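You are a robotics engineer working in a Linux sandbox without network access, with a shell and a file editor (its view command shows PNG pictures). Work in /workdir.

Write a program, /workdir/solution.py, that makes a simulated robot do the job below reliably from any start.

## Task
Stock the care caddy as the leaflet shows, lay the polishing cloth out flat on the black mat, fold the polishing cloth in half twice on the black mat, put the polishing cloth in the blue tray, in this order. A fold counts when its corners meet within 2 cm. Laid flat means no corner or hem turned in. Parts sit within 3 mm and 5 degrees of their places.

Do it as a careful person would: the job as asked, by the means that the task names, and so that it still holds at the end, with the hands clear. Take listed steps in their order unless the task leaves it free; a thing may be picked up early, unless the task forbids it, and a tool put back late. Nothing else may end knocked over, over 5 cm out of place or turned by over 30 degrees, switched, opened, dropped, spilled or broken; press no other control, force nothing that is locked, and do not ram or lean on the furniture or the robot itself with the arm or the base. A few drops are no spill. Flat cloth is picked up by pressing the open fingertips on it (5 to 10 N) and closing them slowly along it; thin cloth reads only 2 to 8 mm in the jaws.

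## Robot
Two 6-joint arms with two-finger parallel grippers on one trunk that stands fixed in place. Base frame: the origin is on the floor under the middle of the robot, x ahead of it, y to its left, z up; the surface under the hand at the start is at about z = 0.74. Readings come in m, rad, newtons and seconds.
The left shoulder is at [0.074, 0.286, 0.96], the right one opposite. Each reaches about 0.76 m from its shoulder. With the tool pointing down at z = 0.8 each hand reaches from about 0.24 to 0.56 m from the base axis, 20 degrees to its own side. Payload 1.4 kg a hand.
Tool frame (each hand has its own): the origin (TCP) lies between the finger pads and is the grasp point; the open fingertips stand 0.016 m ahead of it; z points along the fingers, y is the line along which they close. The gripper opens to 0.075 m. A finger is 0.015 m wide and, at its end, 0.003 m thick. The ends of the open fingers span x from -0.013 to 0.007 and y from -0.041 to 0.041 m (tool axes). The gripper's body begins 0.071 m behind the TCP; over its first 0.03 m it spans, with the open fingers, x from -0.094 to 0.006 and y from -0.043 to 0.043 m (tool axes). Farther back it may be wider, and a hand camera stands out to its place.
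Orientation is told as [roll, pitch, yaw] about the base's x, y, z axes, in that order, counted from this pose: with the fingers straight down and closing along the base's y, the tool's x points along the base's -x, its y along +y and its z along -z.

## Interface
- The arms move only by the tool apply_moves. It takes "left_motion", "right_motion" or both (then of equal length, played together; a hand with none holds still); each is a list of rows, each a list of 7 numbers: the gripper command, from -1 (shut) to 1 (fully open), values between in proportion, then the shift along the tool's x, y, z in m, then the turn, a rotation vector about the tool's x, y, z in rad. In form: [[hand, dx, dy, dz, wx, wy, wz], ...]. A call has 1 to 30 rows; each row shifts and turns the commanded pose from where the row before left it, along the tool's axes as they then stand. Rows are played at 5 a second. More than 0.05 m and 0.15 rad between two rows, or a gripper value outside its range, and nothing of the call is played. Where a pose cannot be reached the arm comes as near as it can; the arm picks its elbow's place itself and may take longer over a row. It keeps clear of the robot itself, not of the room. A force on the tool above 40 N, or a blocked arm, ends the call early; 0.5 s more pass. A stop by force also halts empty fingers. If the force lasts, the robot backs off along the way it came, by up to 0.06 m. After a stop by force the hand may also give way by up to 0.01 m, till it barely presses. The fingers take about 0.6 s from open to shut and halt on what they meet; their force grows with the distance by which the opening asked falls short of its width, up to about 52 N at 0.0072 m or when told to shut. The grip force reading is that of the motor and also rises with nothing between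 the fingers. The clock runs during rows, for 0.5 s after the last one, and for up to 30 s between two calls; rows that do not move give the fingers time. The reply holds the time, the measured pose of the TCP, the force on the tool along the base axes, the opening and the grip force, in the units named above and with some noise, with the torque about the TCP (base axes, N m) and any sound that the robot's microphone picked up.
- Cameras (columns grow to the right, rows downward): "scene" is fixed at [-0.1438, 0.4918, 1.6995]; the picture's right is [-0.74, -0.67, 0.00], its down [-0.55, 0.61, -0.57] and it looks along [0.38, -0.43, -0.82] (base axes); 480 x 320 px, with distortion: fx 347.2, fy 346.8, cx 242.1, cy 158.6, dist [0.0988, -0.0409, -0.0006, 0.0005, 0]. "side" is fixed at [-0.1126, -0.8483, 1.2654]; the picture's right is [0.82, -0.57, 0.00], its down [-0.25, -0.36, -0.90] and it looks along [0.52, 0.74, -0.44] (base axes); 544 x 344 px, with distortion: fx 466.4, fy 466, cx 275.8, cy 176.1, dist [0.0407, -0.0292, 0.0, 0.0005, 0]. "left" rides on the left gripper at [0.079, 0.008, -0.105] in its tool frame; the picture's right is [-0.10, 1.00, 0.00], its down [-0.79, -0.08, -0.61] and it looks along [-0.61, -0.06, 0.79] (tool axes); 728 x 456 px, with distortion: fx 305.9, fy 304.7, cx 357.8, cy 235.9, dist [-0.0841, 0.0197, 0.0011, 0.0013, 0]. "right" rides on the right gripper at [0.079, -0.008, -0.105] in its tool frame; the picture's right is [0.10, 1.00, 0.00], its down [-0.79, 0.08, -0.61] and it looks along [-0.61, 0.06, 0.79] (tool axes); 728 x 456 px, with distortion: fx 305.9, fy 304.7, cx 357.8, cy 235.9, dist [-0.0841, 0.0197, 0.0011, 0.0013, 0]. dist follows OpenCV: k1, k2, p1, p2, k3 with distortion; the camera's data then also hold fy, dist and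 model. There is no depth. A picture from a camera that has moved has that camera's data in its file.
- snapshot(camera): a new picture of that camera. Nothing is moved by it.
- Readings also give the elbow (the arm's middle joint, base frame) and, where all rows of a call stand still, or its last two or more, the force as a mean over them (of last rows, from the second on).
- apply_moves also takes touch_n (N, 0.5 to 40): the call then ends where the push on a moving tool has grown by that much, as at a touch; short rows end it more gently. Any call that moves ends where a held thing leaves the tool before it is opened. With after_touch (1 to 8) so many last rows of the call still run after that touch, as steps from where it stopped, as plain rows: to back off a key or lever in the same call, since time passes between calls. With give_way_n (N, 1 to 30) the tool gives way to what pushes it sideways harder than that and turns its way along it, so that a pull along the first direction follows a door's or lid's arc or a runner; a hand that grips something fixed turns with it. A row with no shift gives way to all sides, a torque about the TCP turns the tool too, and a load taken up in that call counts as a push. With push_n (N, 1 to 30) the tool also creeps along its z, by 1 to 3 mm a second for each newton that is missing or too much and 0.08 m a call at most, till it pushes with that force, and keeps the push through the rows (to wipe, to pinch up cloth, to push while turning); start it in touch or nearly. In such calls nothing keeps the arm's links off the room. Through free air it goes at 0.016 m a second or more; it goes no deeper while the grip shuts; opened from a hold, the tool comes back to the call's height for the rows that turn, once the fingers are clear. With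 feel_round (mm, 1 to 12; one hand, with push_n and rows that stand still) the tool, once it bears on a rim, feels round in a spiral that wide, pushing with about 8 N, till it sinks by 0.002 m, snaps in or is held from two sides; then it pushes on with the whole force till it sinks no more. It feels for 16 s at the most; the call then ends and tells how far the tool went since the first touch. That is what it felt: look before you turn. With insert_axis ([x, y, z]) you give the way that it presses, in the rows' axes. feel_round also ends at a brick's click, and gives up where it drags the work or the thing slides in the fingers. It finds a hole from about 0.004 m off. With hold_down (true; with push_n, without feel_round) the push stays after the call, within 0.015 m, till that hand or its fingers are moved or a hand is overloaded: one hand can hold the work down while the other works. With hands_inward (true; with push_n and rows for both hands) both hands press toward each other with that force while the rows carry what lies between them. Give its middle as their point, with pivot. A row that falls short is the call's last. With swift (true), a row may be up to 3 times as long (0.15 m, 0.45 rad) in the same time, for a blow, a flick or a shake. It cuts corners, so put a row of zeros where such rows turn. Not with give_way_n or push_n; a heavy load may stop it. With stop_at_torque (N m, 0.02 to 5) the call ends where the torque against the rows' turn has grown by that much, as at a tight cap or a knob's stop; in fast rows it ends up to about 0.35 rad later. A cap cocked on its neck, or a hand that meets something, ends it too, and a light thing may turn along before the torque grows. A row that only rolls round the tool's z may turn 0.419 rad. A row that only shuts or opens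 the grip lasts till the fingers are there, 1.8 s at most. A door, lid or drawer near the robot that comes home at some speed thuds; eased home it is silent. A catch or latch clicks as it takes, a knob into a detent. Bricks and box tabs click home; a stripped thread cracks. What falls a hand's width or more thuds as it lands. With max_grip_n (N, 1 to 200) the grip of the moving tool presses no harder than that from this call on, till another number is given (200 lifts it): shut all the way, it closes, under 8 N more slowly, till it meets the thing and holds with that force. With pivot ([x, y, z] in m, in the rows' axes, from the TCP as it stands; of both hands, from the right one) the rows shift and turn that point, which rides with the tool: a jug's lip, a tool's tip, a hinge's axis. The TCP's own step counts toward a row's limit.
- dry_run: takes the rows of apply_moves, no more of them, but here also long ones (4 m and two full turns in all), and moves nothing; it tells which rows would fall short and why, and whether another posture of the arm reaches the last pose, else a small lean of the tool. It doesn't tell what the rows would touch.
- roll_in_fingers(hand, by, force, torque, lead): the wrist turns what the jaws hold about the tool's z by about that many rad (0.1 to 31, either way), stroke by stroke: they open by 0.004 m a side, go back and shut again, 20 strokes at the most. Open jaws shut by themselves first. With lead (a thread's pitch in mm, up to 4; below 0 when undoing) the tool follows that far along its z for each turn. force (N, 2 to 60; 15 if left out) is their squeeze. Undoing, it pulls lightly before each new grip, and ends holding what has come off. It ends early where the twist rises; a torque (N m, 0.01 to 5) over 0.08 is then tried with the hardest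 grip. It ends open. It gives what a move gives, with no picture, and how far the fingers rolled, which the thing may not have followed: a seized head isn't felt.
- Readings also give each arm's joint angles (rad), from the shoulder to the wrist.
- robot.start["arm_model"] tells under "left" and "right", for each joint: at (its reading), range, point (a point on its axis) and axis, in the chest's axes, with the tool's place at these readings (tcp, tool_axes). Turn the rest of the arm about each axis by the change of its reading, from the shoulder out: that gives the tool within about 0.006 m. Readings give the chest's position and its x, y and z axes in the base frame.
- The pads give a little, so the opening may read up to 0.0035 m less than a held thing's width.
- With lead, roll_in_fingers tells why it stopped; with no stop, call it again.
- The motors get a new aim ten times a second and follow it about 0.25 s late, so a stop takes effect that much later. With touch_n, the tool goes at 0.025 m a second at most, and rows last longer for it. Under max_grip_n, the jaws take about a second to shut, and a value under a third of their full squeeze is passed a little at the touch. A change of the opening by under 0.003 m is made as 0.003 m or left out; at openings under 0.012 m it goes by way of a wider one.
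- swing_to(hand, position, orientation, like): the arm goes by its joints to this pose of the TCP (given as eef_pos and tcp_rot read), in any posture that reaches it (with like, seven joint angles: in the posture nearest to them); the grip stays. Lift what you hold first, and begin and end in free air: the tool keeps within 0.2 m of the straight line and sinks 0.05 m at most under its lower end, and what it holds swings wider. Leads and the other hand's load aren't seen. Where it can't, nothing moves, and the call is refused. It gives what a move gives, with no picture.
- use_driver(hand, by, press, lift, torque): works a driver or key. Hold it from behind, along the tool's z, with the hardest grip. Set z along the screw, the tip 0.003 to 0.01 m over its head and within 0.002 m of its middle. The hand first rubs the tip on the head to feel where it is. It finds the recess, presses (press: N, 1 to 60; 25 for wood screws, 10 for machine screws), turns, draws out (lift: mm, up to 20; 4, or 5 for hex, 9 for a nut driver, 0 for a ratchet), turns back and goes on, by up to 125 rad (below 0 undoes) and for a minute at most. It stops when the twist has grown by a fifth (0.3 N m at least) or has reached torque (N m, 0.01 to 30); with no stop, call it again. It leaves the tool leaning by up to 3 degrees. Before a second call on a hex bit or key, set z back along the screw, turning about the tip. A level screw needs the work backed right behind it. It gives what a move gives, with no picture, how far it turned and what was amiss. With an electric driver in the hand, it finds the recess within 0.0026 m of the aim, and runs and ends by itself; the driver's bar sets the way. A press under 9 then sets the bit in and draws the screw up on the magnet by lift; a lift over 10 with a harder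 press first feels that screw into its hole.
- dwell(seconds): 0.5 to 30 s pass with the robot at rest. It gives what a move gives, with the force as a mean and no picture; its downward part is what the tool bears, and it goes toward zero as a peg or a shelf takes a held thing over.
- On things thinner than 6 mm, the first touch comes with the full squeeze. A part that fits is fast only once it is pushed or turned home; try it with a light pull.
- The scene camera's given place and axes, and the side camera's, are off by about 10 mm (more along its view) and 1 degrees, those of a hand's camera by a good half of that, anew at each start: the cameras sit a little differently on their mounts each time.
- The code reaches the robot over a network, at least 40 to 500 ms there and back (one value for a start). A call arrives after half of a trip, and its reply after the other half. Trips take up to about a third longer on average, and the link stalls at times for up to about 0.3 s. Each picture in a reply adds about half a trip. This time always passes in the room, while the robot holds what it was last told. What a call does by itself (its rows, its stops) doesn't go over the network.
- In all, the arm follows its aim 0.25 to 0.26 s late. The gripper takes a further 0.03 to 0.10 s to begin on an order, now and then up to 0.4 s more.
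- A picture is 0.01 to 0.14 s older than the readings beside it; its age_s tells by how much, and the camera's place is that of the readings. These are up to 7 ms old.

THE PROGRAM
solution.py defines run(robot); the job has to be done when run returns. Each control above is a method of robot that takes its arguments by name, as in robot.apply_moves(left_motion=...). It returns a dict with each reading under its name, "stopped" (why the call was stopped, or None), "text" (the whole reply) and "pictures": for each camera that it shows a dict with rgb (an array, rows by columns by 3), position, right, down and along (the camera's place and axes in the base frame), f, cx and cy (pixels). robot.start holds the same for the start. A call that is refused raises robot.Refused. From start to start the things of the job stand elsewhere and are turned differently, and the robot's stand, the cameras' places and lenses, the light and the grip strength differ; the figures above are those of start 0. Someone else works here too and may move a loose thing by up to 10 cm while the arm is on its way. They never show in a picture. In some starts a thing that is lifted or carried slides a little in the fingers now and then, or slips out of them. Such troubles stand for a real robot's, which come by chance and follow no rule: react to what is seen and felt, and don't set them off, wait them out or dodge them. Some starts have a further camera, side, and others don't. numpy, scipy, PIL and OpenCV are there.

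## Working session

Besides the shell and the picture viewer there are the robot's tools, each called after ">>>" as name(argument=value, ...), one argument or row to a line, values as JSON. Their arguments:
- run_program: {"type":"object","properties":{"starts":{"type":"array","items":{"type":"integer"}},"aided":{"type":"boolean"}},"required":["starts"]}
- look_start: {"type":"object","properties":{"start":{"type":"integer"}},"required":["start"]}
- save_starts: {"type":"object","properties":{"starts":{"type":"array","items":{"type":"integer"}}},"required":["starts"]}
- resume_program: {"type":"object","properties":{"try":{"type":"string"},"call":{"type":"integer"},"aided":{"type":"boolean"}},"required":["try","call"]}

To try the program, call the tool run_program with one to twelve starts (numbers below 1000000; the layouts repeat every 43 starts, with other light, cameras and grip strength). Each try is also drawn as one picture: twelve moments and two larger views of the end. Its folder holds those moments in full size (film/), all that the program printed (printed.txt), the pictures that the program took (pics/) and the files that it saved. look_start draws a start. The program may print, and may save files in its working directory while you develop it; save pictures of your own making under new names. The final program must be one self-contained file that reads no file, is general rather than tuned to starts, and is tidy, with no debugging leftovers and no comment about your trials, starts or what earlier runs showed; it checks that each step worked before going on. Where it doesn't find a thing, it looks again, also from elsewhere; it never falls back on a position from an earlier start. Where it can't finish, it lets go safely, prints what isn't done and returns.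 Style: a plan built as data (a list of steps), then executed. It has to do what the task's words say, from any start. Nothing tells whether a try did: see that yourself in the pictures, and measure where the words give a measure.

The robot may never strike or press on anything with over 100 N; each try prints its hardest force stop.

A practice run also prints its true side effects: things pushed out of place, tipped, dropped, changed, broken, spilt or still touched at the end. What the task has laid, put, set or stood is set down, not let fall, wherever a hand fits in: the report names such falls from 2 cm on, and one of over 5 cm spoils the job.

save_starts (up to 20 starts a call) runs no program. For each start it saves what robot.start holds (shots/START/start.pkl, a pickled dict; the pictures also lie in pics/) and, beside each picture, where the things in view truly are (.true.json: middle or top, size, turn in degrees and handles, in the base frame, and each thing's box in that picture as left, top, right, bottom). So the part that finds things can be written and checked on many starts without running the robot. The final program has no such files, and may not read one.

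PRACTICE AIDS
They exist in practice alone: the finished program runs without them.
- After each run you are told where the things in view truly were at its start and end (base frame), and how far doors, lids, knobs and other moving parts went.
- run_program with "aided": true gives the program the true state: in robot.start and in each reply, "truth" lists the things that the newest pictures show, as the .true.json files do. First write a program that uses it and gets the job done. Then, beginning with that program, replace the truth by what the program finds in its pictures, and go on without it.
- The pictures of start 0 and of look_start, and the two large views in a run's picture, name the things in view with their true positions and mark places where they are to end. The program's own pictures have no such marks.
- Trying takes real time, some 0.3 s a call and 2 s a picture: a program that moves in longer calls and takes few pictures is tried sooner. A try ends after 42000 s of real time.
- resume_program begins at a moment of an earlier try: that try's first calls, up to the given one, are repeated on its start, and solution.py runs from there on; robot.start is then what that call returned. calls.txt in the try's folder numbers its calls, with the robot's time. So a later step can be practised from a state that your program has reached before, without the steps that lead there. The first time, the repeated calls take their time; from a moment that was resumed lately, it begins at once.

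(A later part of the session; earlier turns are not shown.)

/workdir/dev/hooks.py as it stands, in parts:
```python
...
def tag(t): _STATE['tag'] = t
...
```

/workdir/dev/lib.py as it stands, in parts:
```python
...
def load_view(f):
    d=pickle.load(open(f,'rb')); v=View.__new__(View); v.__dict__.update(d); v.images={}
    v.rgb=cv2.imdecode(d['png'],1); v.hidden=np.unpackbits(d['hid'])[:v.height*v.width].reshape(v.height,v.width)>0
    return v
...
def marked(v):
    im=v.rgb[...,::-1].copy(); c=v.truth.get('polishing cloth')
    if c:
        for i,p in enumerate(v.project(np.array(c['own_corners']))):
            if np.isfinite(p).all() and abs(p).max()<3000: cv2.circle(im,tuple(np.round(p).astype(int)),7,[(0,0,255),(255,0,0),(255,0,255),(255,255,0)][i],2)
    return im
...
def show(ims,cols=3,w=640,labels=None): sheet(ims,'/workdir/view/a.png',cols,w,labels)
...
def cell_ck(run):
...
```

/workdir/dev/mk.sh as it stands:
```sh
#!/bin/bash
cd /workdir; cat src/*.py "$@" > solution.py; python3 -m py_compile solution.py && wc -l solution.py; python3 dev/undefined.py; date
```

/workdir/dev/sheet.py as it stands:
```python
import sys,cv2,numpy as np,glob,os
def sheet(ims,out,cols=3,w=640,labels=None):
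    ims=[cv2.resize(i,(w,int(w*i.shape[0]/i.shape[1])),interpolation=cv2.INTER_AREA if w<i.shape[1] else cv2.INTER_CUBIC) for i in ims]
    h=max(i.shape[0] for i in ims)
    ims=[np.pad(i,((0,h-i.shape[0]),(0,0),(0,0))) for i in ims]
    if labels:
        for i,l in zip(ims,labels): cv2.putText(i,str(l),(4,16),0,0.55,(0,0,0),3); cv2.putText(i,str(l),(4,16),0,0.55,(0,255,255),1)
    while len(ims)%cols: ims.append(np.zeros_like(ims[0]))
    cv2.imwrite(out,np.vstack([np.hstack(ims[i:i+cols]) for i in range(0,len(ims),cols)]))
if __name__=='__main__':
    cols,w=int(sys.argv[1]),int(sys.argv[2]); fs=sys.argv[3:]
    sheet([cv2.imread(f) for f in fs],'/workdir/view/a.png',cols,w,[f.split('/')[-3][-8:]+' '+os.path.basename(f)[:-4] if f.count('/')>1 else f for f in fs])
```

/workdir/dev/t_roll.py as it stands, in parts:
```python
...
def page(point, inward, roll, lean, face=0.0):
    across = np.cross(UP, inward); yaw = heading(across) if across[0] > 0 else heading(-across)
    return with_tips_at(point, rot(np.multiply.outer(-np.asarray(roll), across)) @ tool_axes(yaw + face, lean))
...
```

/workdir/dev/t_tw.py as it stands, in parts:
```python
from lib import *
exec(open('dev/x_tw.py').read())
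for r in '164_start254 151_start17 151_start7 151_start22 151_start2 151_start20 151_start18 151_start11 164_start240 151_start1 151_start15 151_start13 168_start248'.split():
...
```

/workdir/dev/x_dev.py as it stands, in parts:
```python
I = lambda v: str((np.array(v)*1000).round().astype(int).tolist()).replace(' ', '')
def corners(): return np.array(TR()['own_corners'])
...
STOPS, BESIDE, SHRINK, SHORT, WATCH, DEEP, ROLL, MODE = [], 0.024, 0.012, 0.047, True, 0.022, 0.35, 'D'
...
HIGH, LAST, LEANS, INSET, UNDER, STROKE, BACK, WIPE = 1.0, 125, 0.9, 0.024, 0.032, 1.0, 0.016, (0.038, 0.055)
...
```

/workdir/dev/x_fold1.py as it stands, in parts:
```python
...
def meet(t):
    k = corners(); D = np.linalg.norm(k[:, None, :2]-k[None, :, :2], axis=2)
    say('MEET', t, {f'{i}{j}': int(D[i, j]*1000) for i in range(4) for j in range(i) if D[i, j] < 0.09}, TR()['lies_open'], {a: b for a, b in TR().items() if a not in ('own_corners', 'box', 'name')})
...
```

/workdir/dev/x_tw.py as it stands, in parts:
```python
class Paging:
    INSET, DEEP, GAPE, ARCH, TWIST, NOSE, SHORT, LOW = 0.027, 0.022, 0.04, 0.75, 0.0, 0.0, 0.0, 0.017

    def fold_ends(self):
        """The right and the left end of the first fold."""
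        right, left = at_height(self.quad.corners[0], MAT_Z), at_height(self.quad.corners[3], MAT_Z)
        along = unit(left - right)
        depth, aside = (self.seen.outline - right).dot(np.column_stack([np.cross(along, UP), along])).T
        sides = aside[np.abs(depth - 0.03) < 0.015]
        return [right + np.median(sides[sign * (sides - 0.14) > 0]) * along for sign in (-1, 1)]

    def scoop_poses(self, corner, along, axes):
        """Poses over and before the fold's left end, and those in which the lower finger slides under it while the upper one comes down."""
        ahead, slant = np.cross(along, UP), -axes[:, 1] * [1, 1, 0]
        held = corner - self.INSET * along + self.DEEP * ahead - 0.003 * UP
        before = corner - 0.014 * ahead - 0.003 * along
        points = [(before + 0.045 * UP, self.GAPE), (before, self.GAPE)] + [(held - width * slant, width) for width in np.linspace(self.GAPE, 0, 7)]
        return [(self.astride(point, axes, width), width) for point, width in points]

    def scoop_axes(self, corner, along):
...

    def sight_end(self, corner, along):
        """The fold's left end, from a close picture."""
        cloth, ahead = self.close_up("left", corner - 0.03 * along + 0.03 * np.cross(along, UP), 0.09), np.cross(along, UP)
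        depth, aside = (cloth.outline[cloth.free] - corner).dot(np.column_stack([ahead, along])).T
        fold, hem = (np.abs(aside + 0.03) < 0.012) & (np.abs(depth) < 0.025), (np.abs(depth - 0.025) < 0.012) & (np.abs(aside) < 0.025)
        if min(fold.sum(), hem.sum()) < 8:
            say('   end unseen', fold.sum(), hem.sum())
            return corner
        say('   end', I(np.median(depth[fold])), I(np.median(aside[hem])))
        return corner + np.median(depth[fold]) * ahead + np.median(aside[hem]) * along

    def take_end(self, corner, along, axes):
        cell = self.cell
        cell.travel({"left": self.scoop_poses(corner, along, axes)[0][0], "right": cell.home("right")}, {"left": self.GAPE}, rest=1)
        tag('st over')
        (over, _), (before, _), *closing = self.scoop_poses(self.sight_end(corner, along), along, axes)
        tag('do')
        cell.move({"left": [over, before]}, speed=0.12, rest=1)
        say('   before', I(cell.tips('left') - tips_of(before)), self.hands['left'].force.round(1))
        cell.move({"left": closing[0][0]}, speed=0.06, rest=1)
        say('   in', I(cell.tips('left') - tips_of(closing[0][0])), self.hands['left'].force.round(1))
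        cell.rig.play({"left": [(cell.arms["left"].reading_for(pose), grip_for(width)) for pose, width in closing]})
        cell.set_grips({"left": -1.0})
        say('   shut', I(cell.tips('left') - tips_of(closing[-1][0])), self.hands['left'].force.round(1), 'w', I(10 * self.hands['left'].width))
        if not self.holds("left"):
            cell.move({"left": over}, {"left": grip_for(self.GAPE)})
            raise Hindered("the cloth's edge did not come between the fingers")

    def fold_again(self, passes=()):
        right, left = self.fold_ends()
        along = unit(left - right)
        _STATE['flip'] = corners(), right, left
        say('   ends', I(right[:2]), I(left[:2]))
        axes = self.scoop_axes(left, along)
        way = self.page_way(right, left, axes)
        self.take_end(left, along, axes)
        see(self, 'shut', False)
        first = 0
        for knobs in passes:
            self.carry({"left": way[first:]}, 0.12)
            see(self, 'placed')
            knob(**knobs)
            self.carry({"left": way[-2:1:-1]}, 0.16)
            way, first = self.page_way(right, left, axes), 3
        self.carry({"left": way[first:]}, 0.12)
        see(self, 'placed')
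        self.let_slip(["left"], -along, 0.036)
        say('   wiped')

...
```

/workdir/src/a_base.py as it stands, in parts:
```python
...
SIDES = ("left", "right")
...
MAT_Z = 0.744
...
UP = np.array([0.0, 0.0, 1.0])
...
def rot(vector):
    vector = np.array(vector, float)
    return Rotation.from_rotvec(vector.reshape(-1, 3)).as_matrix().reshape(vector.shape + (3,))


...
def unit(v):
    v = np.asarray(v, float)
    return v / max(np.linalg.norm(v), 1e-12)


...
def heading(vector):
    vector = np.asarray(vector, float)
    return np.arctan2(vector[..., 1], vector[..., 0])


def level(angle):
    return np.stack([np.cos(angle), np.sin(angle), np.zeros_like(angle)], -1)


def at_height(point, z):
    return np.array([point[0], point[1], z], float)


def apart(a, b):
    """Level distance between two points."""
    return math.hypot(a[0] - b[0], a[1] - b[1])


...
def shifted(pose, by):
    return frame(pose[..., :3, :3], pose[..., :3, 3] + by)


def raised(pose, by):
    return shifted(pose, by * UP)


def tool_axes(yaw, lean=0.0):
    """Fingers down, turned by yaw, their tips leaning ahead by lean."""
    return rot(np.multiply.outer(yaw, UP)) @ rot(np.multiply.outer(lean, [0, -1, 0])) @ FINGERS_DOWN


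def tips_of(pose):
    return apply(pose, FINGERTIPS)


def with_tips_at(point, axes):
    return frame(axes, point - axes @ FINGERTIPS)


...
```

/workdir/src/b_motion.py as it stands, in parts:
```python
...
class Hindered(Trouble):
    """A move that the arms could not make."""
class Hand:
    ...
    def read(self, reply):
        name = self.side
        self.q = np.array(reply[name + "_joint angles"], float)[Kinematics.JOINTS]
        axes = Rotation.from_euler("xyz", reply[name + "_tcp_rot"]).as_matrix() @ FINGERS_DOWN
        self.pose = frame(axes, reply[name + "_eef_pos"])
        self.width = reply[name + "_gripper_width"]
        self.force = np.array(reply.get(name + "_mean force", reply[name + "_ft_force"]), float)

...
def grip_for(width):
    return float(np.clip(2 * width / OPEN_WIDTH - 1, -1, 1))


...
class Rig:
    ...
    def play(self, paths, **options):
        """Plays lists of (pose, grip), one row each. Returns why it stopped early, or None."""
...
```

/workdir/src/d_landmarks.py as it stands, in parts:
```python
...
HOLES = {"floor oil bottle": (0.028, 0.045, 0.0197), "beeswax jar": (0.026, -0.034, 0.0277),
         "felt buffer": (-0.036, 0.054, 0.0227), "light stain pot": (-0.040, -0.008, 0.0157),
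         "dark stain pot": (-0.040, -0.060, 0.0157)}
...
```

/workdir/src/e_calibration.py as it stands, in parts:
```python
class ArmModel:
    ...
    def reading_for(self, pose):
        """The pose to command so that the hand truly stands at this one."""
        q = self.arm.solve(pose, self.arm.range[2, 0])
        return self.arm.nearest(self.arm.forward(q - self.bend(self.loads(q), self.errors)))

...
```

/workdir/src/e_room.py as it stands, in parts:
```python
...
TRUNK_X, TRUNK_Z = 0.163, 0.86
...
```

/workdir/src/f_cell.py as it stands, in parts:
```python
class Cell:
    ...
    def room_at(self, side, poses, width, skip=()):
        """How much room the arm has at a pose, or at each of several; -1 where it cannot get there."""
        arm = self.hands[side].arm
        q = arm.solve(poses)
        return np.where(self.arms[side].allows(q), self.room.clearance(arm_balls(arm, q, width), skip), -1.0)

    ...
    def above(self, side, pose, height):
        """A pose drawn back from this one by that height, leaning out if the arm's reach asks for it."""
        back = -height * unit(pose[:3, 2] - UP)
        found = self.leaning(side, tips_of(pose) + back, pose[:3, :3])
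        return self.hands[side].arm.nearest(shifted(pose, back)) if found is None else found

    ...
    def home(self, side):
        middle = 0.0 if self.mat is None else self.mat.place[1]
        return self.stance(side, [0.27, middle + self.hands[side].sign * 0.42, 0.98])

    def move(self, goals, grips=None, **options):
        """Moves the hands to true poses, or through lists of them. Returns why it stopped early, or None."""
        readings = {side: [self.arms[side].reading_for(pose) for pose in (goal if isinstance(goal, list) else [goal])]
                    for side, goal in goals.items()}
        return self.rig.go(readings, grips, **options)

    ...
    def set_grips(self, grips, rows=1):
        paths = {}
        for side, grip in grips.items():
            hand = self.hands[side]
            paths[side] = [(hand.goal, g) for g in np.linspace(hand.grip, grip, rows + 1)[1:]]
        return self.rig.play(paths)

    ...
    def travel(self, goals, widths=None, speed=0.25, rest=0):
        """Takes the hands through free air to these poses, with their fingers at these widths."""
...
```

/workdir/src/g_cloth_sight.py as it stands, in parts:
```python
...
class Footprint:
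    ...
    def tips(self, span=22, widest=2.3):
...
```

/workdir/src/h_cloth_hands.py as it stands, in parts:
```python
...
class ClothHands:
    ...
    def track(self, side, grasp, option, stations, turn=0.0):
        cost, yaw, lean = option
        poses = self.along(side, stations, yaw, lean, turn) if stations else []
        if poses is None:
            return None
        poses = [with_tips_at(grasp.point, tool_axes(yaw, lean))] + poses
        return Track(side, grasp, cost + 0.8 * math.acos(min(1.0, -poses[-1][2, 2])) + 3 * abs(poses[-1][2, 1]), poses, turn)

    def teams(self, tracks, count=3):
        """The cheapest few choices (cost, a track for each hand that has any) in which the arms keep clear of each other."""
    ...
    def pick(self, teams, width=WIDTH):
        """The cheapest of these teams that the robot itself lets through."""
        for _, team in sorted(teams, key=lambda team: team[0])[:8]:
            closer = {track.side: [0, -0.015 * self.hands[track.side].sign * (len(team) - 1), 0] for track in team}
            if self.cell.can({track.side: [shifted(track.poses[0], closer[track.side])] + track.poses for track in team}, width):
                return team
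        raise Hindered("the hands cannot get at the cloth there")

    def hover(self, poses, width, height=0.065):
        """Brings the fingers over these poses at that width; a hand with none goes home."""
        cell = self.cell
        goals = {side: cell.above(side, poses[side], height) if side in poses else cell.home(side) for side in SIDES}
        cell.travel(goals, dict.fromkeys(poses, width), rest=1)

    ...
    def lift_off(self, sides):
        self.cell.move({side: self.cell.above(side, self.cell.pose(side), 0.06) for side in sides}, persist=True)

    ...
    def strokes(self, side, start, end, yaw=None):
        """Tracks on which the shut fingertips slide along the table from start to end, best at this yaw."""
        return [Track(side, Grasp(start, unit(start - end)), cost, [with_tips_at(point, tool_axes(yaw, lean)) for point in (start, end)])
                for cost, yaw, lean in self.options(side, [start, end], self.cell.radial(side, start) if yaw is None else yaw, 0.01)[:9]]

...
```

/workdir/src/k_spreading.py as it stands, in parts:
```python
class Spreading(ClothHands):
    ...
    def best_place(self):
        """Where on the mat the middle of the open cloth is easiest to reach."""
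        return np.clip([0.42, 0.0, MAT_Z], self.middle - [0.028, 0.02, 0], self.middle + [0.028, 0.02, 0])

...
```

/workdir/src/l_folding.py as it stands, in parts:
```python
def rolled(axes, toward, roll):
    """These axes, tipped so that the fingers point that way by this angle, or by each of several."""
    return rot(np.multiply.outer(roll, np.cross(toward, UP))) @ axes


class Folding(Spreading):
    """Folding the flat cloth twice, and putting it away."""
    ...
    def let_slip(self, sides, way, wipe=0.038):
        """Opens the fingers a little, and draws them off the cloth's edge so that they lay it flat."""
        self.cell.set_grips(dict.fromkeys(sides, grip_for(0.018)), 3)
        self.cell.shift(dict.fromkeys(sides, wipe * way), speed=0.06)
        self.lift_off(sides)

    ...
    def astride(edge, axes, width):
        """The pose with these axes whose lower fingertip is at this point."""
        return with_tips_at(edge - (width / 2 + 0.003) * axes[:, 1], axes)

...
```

```bash
cd /workdir && python3 - <<'E'
s=open('dev/x_tw.py').read()
a=s.index('    def scoop_poses'); b=s.index('    def sight_end')
s=s[:a]+'''    def scoop_poses(self, corner, along, turn, roll):
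        """(Pose, opening) over and before the fold's left end, under it, along under the hem, and as the fingers shut."""
        ahead, poses = np.cross(along, UP), []
        stations = [(-0.014, 0.003, 0.045, turn, self.GAPE), (-0.014, 0.003, 0.0, turn, self.GAPE), (0.008, 0.01, -0.003, turn, self.GAPE)]
        stations += [(self.DEEP - 0.2 * width, self.INSET - 0.2 * width, -0.003, self.SLANT, width) for width in np.linspace(self.GAPE, 0, 6)]
        for depth, inset, rise, turn, width in stations:
            toward = heading(ahead) - turn
            axes = rolled(tool_axes(toward + math.pi / 2), level(toward), roll)
            poses.append((self.astride(corner + depth * ahead - inset * along + rise * UP, axes, width), width))
        return poses

    def scoop_angles(self, corner, along):
        """The turn and the roll with which the hand keeps clear of the tray, and its camera of the robot."""
        for roll, turn in itertools.product(np.radians([56, 50, 44]), np.radians([60, 68, 76, 84])):
            poses = np.array([pose for pose, _ in self.scoop_poses(corner, along, turn, roll)[:4]])
            if self.cell.room_at("left", poses, self.GAPE).min() > 0.003 and (poses @ [0.085, 0, -0.115, 1])[:, 0].min() > TRUNK_X + 0.06:
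                say('   scoop', round(math.degrees(turn)), round(math.degrees(roll)))
                return turn, roll
        raise Hindered("the hands cannot get at the cloth there")

    def page_way(self, right, left):
        """Poses that turn the left half over like a page."""
        cell, along = self.cell, unit(left - right)
        ahead = np.cross(along, UP)
        hinge, radius = (left + right) / 2 + self.DEEP * ahead, apart(left, right) / 2 - self.INSET
        way, turns = [], []
        for angle in np.radians([20, 40, 60, 80, 100, 120, 140, 160, 180]):
            share = angle / math.pi
            point = hinge + (radius * math.cos(angle) + share * self.SHORT) * along + (self.ARCH * radius * math.sin(angle) + self.LOW * share) * UP
            rolls = np.arange(max(0.95 - angle, -0.45), 0.9, 0.04)
            poses = with_tips_at(point, rot(-self.TWIST * share * UP) @ rolled(tool_axes(heading(ahead), math.pi / 2 - self.SLANT + self.NOSE * math.sin(angle)), -along, rolls))
            fitting = (cell.room_at("left", poses, 0.02) > 0.003) & (cell.room_at("left", shifted(poses, -self.WIPE * share ** 2 * along), 0.02) > 0.003)
            if not fitting.any():
                raise Hindered("the hands cannot get at the cloth there")
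            way.append(poses[np.argmax(fitting)])
            turns.append(round(math.degrees(rolls[np.argmax(fitting)])))
        say('   leans', turns)
        return way

'''+s[b:]
s=s.replace("INSET, DEEP, GAPE, ARCH, TWIST, NOSE, SHORT, LOW = 0.027, 0.022, 0.04, 0.75, 0.0, 0.0, 0.0, 0.017","INSET, DEEP, GAPE, ARCH, TWIST, NOSE, SHORT, LOW, SLANT, WIPE = 0.02, 0.085, 0.032, 0.8, 0.0, 0.0, 0.002, 0.015, 0.92, 0.032")
a=s.index('    def take_end'); b=s.index("        say('   shut'")
s=s[:a]+'''    def take_end(self, corner, along, angles):
        cell = self.cell
        cell.travel({"left": self.scoop_poses(corner, along, *angles)[0][0], "right": cell.home("right")}, {"left": self.GAPE}, rest=1)
        tag('st over')
        (over, _), (before, _), (under, _), *closing = self.scoop_poses(self.sight_end(corner, along), along, *angles)
        tag('do')
        cell.move({"left": [over, before]}, speed=0.12, rest=1)
        say('   before', I(cell.tips('left') - tips_of(before)), self.hands['left'].force.round(1))
        cell.move({"left": [under, closing[0][0]]}, speed=0.06, rest=1)
        say('   in', I(cell.tips('left') - tips_of(closing[0][0])), self.hands['left'].force.round(1))
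        cell.rig.play({"left": [(cell.arms["left"].reading_for(pose), grip_for(width)) for pose, width in closing]})
        cell.set_grips({"left": -1.0})
'''+s[b:]
s=s.replace("axes = self.scoop_axes(left, along)","angles = self.scoop_angles(left, along)").replace("self.page_way(right, left, axes)","self.page_way(right, left)").replace("self.take_end(left, along, axes)","self.take_end(left, along, angles)").replace("-along, 0.036)","-along, self.WIPE)")
s=s.replace('''            cell.move({"left": over}, {"left": grip_for(self.GAPE)})
''','''            cell.move({"left": cell.above("left", closing[0][0], 0.05)}, {"left": grip_for(self.GAPE)})
''')
open('dev/x_tw.py','w').write(s)
E
cat > dev/t_q.py <<'E'
from lib import *
_STATE={}; state=None
def say(*a): print(*a,end=' ')
exec(open('dev/x_tw.py').read())
for r in '164_start254 151_start17 151_start7 151_start22 151_start2 151_start20 151_start18 151_start11 164_start240 151_start1 151_start15 151_start13 168_start248'.split():
    c=cell_ck(r); h=Folding(c); m=c.mat.place
    for n in HOLES: c.room.things.pop(n,None)
    for xf in (0.35,):
        print(f'{r:13s} {m[:2].round(2)} {xf}',end='')
        y0=h.best_place()[1]; R,L=np.array([xf,y0-0.142,MAT_Z]),np.array([xf,y0+0.142,MAT_Z])
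        try: h.scoop_angles(L,level(math.pi/2)); w=h.page_way(R,L); print([round((p@[0.085,0,-0.115,1])[2]-MAT_Z,3) for p in w[:2]],round(min((p@[0.085,0,-0.115,1])[0] for p in w),3),end='')
        except Hindered as e: print(e,end='')
        print()
E
./py dev/t_q.py; echo "175 168_start248 111 look();knob(WATCH=[]);h.fold_once();look('F');h.fold_again();look('G')" >> dev/resume.txt && dev/mk.sh dev/hooks.py dev/x_dev.py dev/x_w.py dev/x_tw.py
```

```text
164_start254  [ 0.34 -0.12] 0.35   scoop 76 56    leans [34, 14, -6, -16, -3, 6, 13, 20, 22] [np.float64(0.08), np.float64(0.118)] 0.29
151_start17   [ 0.37 -0.07] 0.35   scoop 76 56    leans [34, 14, -6, -26, -17, -5, 2, 6, 11] [np.float64(0.08), np.float64(0.118)] 0.29
151_start7    [0.35 0.04] 0.35   scoop 76 56    leans [34, 14, -6, -26, -26, -23, -14, -10, -7] [np.float64(0.08), np.float64(0.118)] 0.29
151_start22   [0.36 0.08] 0.35   scoop 76 56    leans [34, 14, -6, -26, -26, -26, -26, -21, -19] [np.float64(0.08), np.float64(0.118)] 0.29
151_start2    [0.35 0.13] 0.35   scoop 76 56    leans [34, 14, -6, -26, -26, -26, -26, -26, -26] [np.float64(0.08), np.float64(0.118)] 0.29
151_start20   [ 0.4  -0.07] 0.35   scoop 76 56    leans [34, 14, -6, -26, -17, -7, 2, 6, 9] [np.float64(0.08), np.float64(0.118)] 0.29
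151_start18   [ 0.41 -0.02] 0.35   scoop 76 50    leans [34, 14, -6, -26, -26, -19, -10, -5, -3] [np.float64(0.08), np.float64(0.118)] 0.29
151_start11   [0.41 0.08] 0.35   scoop 76 56    leans [34, 14, -6, -26, -26, -26, -26, -21, -19] [np.float64(0.08), np.float64(0.118)] 0.29
164_start240  [ 0.46 -0.07] 0.35   scoop 76 56    leans [34, 14, -6, -26, -17, -5, 2, 9, 11] [np.float64(0.08), np.float64(0.118)] 0.29
151_start1    [ 0.46 -0.02] 0.35   scoop 76 56    leans [34, 14, -6, -26, -26, -19, -10, -5, -3] [np.float64(0.08), np.float64(0.118)] 0.29
151_start15   [0.45 0.02] 0.35   scoop 76 56    leans [34, 14, -6, -26, -26, -19, -12, -5, -3] [np.float64(0.08), np.float64(0.118)] 0.29
151_start13   [ 0.5  -0.02] 0.35   scoop 68 50    leans [34, 14, -6, -26, -26, -19, -10, -5, -3] [np.float64(0.08), np.float64(0.118)] 0.29
168_start248  [0.36 0.02] 0.35   scoop 76 56    leans [34, 14, -6, -26, -26, -19, -12, -5, -3] [np.float64(0.08), np.float64(0.118)] 0.29
3224 solution.py
undefined: []
unknown self attrs: ['__dict__', 'mem']
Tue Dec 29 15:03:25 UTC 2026
```

>>> resume_program(
  try="168_start248",
  call=111,
  aided=true,
)

```text
start 248: the program ran to its end; ended at 220 s after 41 calls; force stops 0; side effects: none; picture: runs/175_start248/film.png
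truly, at the start (base frame, m): floor oil bottle middle [0.376, -0.426, 0.79], turned -166.0 degrees; beeswax jar middle [0.276, -0.441, 0.76], turned 175.0 degrees; felt buffer middle [0.195, -0.436, 0.764], turned -21.0 degrees; light stain pot middle [0.315, -0.267, 0.763], turned 128.0 degrees; dark stain pot middle [0.219, -0.336, 0.763], turned 97.0 degrees; polishing cloth middle [0.537, 0.375, 0.76], its own corners [[0.484, 0.345, 0.741], [0.537, 0.248, 0.741], [0.473, 0.335, 0.766], [0.591, 0.465, 0.741]], 22% lying open; black mat top [0.353, 0.03, 0.744], turned -90.0 degrees; tray top [0.315, 0.39, 0.744], turned -88.0 degrees; care caddy middle [0.423, -0.295, 0.753], turned -90.0 degrees; leaflet middle [0.662, -0.139, 0.873], turned -91.0 degrees; blue tray middle [0.315, 0.39, 0.75], turned -88.0 degrees
truly, at the end (base frame, m): floor oil bottle middle [0.376, -0.426, 0.79], turned -166.0 degrees; beeswax jar middle [0.276, -0.441, 0.76], turned 175.0 degrees; felt buffer middle [0.195, -0.436, 0.764], turned -21.0 degrees; light stain pot middle [0.315, -0.267, 0.763], turned 128.0 degrees; dark stain pot middle [0.219, -0.336, 0.763], turned 97.0 degrees; polishing cloth middle [0.421, -0.064, 0.749], its own corners [[0.492, -0.129, 0.763], [0.491, -0.122, 0.745], [0.49, -0.127, 0.749], [0.489, -0.134, 0.754]], 26% lying open; black mat top [0.353, 0.03, 0.744], turned -90.0 degrees; tray top [0.315, 0.39, 0.744], turned -88.0 degrees; care caddy middle [0.423, -0.295, 0.753], turned -90.0 degrees; blue tray middle [0.315, 0.39, 0.75], turned -88.0 degrees; leaflet middle [0.662, -0.139, 0.873], turned -91.0 degrees
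```

```bash
cd /workdir; cut -c1-250 runs/175_*/log.txt; tail -12 runs/175_*/calls.log | cut -c1-110; cat dev/tg.py; cat > dev/tl.py <<'E'
from lib import *
fs=[f for r in sys.argv[1:] for f in sorted(glob.glob(f'runs/{r}/views/*.pkl'))[-int(os.environ.get('N',6)):]]
vs=[load_view(f) for f in fs]
show([marked(v)[::-1,::-1].copy() for v in vs],int(os.environ.get('C',3)),int(os.environ.get('W',600)),[f.split('/')[1]+' '+v.name+' '+str(v.tag) for f,v in zip(fs,vs)])
E
./py dev/tl.py '175_*'
```

```text
[114 t164.5 r8] STATE Sr open 0.99 area 0.0792 sides [280,283,279,282] fill 0.965 dent 7 yaw -1 off [-3,-1] miss [3,1,0,4] blunt [4,1,2,4] true [0,8,-2,-13] z [1,6,3,10]
[128 t178.7 r75] HEM l W 38 F 7.2 w 2.1 in [13,20] tails [-141,108] slid [1,0] tilt 2
[128 t178.7 r75] HEM r W 38 F 10.7 w 2.2 in [20,15] tails [-129,122] slid [0,0] tilt -6
[137 t193.9 r173] STATE Fr open 0.51 area 0.0431 sides [146,286,149,294] fill 0.978 dent 2 yaw 0 box [150,294] mat 1 MEET {21:8,30:8} z [1,1,8,8] xy [[50,160],[67,-123],[67,-128],[53,156]]
[137 t193.9 r173]    ends [352,-143] [349,150]
[137 t193.9 r173]    scoop 76 56
[137 t193.9 r173]    leans [34, 14, -6, -26, -26, -19, -10, -5, -3]
[139 t198.5 r183]    end 7 -2
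[140 t200.1 r186]    before [-1,1,2] [-0.9  0.3  0.2]
[141 t202.7 r200]    in [0,1,2] [-1.   1.2  0.9]
[143 t205.3 r215]    shut [4,0,7] [-0.7  0.1  1.8] w 24
[144 t205.3 r216]    PAGE shut top(lower ply, upper ply) [[11,-6,0],[10,-7,2]] bottom [[-2,-2,0],[-2,-3,0]] tips [97,-22,7] F [-0.7  0.1  1.8] arch 0.8 twist 0.0 nose 0.0
[146 t211.7 r259]    PAGE placed top(lower ply, upper ply) [[10,28,24],[4,20,10]] bottom [[-2,-3,0],[-3,-3,0]] tips [85,23,21] F [-0.9  0.9  1.8] arch 0.8 twist 0.0 nose 0.0
[149 t216.0 r278]    wiped
[152 t220.1 r287]    PAGE done top(lower ply, upper ply) [[14,25,18],[8,16,2]] bottom [[-1,-3,0],[-2,-3,-3]]
[152 t220.1 r287] STATE Gr open 0.26 area 0.0216 sides [156,139,149,142] fill 0.965 dent 3 yaw 1 box [158,142] mat 1 at [[2,-1,19],[1,6,1],[0,1,5],[-1,-6,10]] MAX 19 xy 12
[152 t220.1 r287] END
134 191.2 go l tips [313,135,73] aim [10,-4,-60] F [-0.2,-0.6,0.2] w 18.1 tilt 380 | r tips [316,-132,70] aim 
135 193.9 go l tips [304,229,321] aim [11,-87,-247] F [0.3,-0.7,-0.9] w 75.0 tilt 207 | r tips [303,-187,317] 
138 198.5 go l tips [336,137,61] aim [-35,86,269] F [0.6,-0.3,0.0] w 32.5 tilt -821 | r tips [269,-397,234] ai
140 200.1 go l tips [344,136,17] aim [-9,1,40] F [-0.9,0.3,0.2] w 32.5 tilt -821 | r tips [269,-397,234] aim [
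141 202.7 go l tips [441,128,15] aim [-91,5,4] F [-1.0,1.2,0.9] w 32.4 tilt -827 | r tips [269,-397,234] aim [
142 204.5 take_end l tips [446,128,7] aim [-1,-2,5] F [-1.2,0.3,1.8] w 2.4 tilt -834 | r tips [269,-397,234] a
143 205.3 set_grips l tips [446,128,7] aim [-1,0,-8] F [-0.7,0.1,1.8] w 2.4 tilt -835 | r tips [269,-397,234] 
145 211.7 go l tips [437,-120,21] aim [1,249,-32] F [-0.9,0.9,1.8] w 2.5 tilt 61 | r tips [268,-397,233] aim [
147 213.4 set_grips l tips [436,-120,17] aim [-3,1,-10] F [0.1,0.3,0.8] w 17.7 tilt 54 | r tips [268,-397,233]
148 214.7 go l tips [436,-152,17] aim [-5,33,-11] F [-2.3,3.3,0.0] w 17.7 tilt 54 | r tips [268,-397,233] aim 
149 216.0 go l tips [415,-148,60] aim [19,-5,-47] F [-0.4,-0.5,-1.1] w 17.7 tilt 16 | r tips [268,-397,233] ai
150 220.1 go l tips [303,226,321] aim [121,-373,-248] F [0.7,-0.6,0.7] w 75.0 tilt 206 | r tips [300,-188,317]
from lib import *
ims=[];labs=[]
T=os.environ.get('T','st lay3'); M=int(os.environ.get('M',1))
for r in sys.argv[1:]:
  for d in sorted(glob.glob(f'runs/{r}')):
    for f in sorted(glob.glob(d+'/views/*.pkl')):
        t=str(pickle.load(open(f,'rb'))['tag'])
        if not t.startswith(T): continue
        v=load_view(f); ims.append((marked(v) if M else v.rgb[...,::-1])[::-1,::-1].copy()); labs.append(f"{os.path.basename(d)} {v.name}")
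a=int(os.environ.get('A',0)); n=int(os.environ.get('N',12))
show(ims[a:a+n],int(os.environ.get('C',3)),int(os.environ.get('W',520)),labs[a:a+n]); print(len(ims))
```

View /workdir/view/a.png

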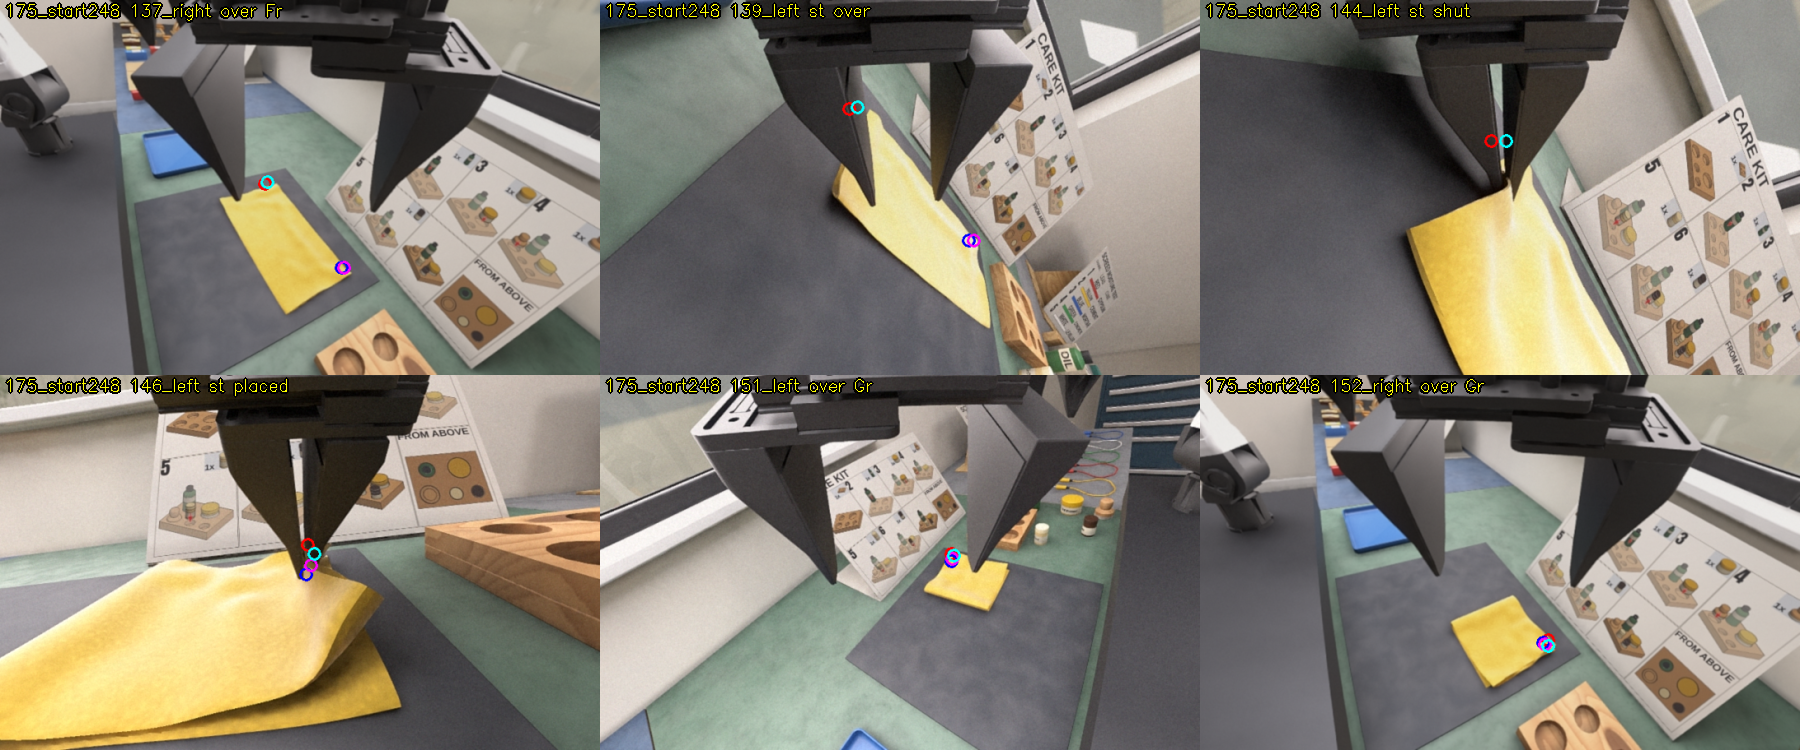

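```bash
cd /workdir && python3 - <<'E'
s=open('dev/x_tw.py').read()
s=s.replace('''        self.let_slip(["left"], -along, self.WIPE)
        say('   wiped')
''','''        self.cell.set_grips({"left": grip_for(0.018)}, 3)
        wiping = [with_tips_at(at_height(tips_of(way[-1]) - run * along, MAT_Z + self.WIPE_Z), way[-1][:3, :3]) for run in (0.014, self.WIPE)]
        self.cell.move({"left": wiping}, speed=0.06)
        say('   wiped', I(self.cell.tips('left') - right), self.hands['left'].force.round(1))
        self.lift_off(["left"])

    def pat(self):
        """Presses the corners down where they meet."""
        corner = at_height(self.quad.corners[1] + 0.018 * self.quad.inwards[1], MAT_Z)
        team = self.pick([team for side in SIDES for team in self.teams({side: self.strokes(side, corner, corner + 0.001 * self.quad.inwards[1])})], 0.0)
        poses = {track.side: track.poses[0] for track in team}
        self.hover(poses, 0.0, 0.05)
        self.cell.move({side: [raised(pose, 0.02), raised(pose, -0.004)] for side, pose in poses.items()}, speed=0.06, rest=2)
        say('   pat', *[(side, I(self.cell.tips(side) - corner), self.hands[side].force.round(1)) for side in poses])
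        self.lift_off(list(poses))
''')
s=s.replace("SLANT, WIPE = 0.02, 0.085, 0.032, 0.8, 0.0, 0.0, 0.002, 0.015, 0.92, 0.032","SLANT, WIPE, WIPE_Z = 0.018, 0.085, 0.032, 0.8, 0.0, 0.0, 0.009, 0.022, 0.92, 0.038, 0.007")
open('dev/x_tw.py','w').write(s)
E
echo "176 168_start248 111 look();knob(WATCH=[]);h.fold_once();look('F');h.fold_again();look('G');h.pat();look('G');h.put_away();look('T')" >> dev/resume.txt && dev/mk.sh dev/hooks.py dev/x_dev.py dev/x_w.py dev/x_tw.py
```

```text
3237 solution.py
undefined: []
unknown self attrs: ['__dict__', 'mem']
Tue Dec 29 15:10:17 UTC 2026
```

>>> resume_program(
  try="168_start248",
  call=111,
  aided=true,
)

```text
start 248: the program ran to its end; ended at 266 s after 65 calls; force stops 0; side effects: none; picture: runs/176_start248/film.png
truly, at the start (base frame, m): floor oil bottle middle [0.376, -0.426, 0.79], turned -166.0 degrees; beeswax jar middle [0.276, -0.441, 0.76], turned 175.0 degrees; felt buffer middle [0.195, -0.436, 0.764], turned -21.0 degrees; light stain pot middle [0.315, -0.267, 0.763], turned 128.0 degrees; dark stain pot middle [0.219, -0.336, 0.763], turned 97.0 degrees; polishing cloth middle [0.537, 0.375, 0.76], its own corners [[0.484, 0.345, 0.741], [0.537, 0.248, 0.741], [0.473, 0.335, 0.766], [0.591, 0.465, 0.741]], 22% lying open; black mat top [0.353, 0.03, 0.744], turned -90.0 degrees; tray top [0.315, 0.39, 0.744], turned -88.0 degrees; care caddy middle [0.423, -0.295, 0.753], turned -90.0 degrees; leaflet middle [0.662, -0.139, 0.873], turned -91.0 degrees; blue tray middle [0.315, 0.39, 0.75], turned -88.0 degrees
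truly, at the end (base frame, m): floor oil bottle middle [0.376, -0.426, 0.79], turned -166.0 degrees; beeswax jar middle [0.276, -0.441, 0.76], turned 175.0 degrees; felt buffer middle [0.195, -0.436, 0.764], turned -21.0 degrees; light stain pot middle [0.315, -0.267, 0.763], turned 128.0 degrees; dark stain pot middle [0.219, -0.336, 0.763], turned 97.0 degrees; polishing cloth middle [0.323, 0.404, 0.748], its own corners [[0.391, 0.341, 0.763], [0.398, 0.345, 0.745], [0.397, 0.34, 0.75], [0.39, 0.337, 0.753]], 27% lying open; black mat top [0.353, 0.03, 0.744], turned -90.0 degrees; tray top [0.315, 0.39, 0.744], turned -88.0 degrees; blue tray middle [0.315, 0.39, 0.75], turned -88.0 degrees; shipping label middle [0.323, 0.655, 0.815], turned -90.0 degrees; care caddy middle [0.423, -0.295, 0.753], turned -90.0 degrees; label feeder middle [0.349, 0.655, 0.777], turned -90.0 degrees; yellow plug middle [0.33, -0.58, 0.747], turned -90.0 degrees; yellow lead middle [0.231, -0.61, 0.743]; yellow plug middle [0.33, -0.64, 0.747], turned -90.0 degrees; gypsum cube middle [0.423, -0.648, 0.775], turned -90.0 degrees
```

```bash
cd /workdir; cut -c1-250 runs/176_*/log.txt; N=9 ./py dev/tl.py '176_*'
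```

```text
[114 t164.5 r9] STATE Sr open 0.99 area 0.0793 sides [280,283,279,281] fill 0.965 dent 7 yaw -1 off [-3,-1] miss [2,1,0,4] blunt [3,1,2,4] true [0,8,-2,-13] z [1,6,3,10]
[128 t183.3 r124] HEM l W 38 F 12.6 w 2.4 in [13,20] tails [-142,106] slid [1,0] tilt 2
[128 t183.3 r124] HEM r W 38 F 5.4 w 2.2 in [17,17] tails [-129,123] slid [0,0] tilt -2
[137 t198.3 r222] STATE Fr open 0.52 area 0.0431 sides [147,288,148,293] fill 0.977 dent 2 yaw -0 box [150,294] mat 1 MEET {21:9,30:9} z [1,1,9,8] xy [[50,160],[67,-124],[67,-129],[53,155]]
[137 t198.3 r222]    ends [349,-142] [349,150]
[137 t198.3 r222]    scoop 76 56
[137 t198.3 r222]    leans [34, 14, -6, -26, -26, -19, -10, -5, -3]
[139 t202.9 r230]    end 6 -1
[140 t204.5 r233]    before [1,0,1] [-0.9  0.2  0.3]
[141 t207.0 r247]    in [-1,1,4] [-1.6  0.2  1.5]
[143 t209.6 r263]    shut [3,0,5] [-0.6  0.1  1.5] w 25
[144 t209.6 r265]    PAGE shut top(lower ply, upper ply) [[3,-3,0],[1,-2,2]] bottom [[0,0,0],[-1,0,0]] tips [95,-20,5] F [-0.6  0.1  1.5] arch 0.8 twist 0.0 nose 0.0
[146 t216.1 r314]    PAGE placed top(lower ply, upper ply) [[2,35,29],[-2,26,15]] bottom [[0,0,1],[-1,1,0]] tips [86,29,21] F [ 1.  -1.7  4.1] arch 0.8 twist 0.0 nose 0.0
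[148 t219.6 r340]    wiped [89,-12,13] [0.3 2.1 0.9]
[152 t224.6 r360]    PAGE done top(lower ply, upper ply) [[11,5,18],[8,-3,2]] bottom [[5,-23,0],[4,-23,-3]]
[152 t224.6 r360] STATE Gr open 0.27 area 0.0213 sides [151,136,149,144] fill 0.960 dent 3 yaw -0 box [154,144] mat 1 at [[-5,-2,19],[5,6,1],[4,1,6],[-5,-5,10]] MAX 22 xy 14
[155 t231.1 r378]    pat ('right', '[0,-1,7]', array([-1.3, -0.2,  5.4]))
[159 t236.0 r395] STATE Gr open 0.27 area 0.0213 sides [150,136,149,144] fill 0.960 dent 3 yaw -0 box [154,144] mat 1 at [[-4,-2,17],[4,6,1],[4,1,6],[-5,-5,8]] MAX 19 xy 13
[163 t243.6 r411]    fold at -4
[176 t265.6 r561] STATE Tr open 0.27 area 0.0209 sides [148,142,144,140] fill 0.976 dent 1 yaw 1 box [150,143] mat 0 at [[-3,0,19],[4,4,1],[3,-1,6],[-4,-4,9]] MAX 20 xy 11 tray [93,77] mid [17,6] top 0.763
[176 t265.6 r561] END
```

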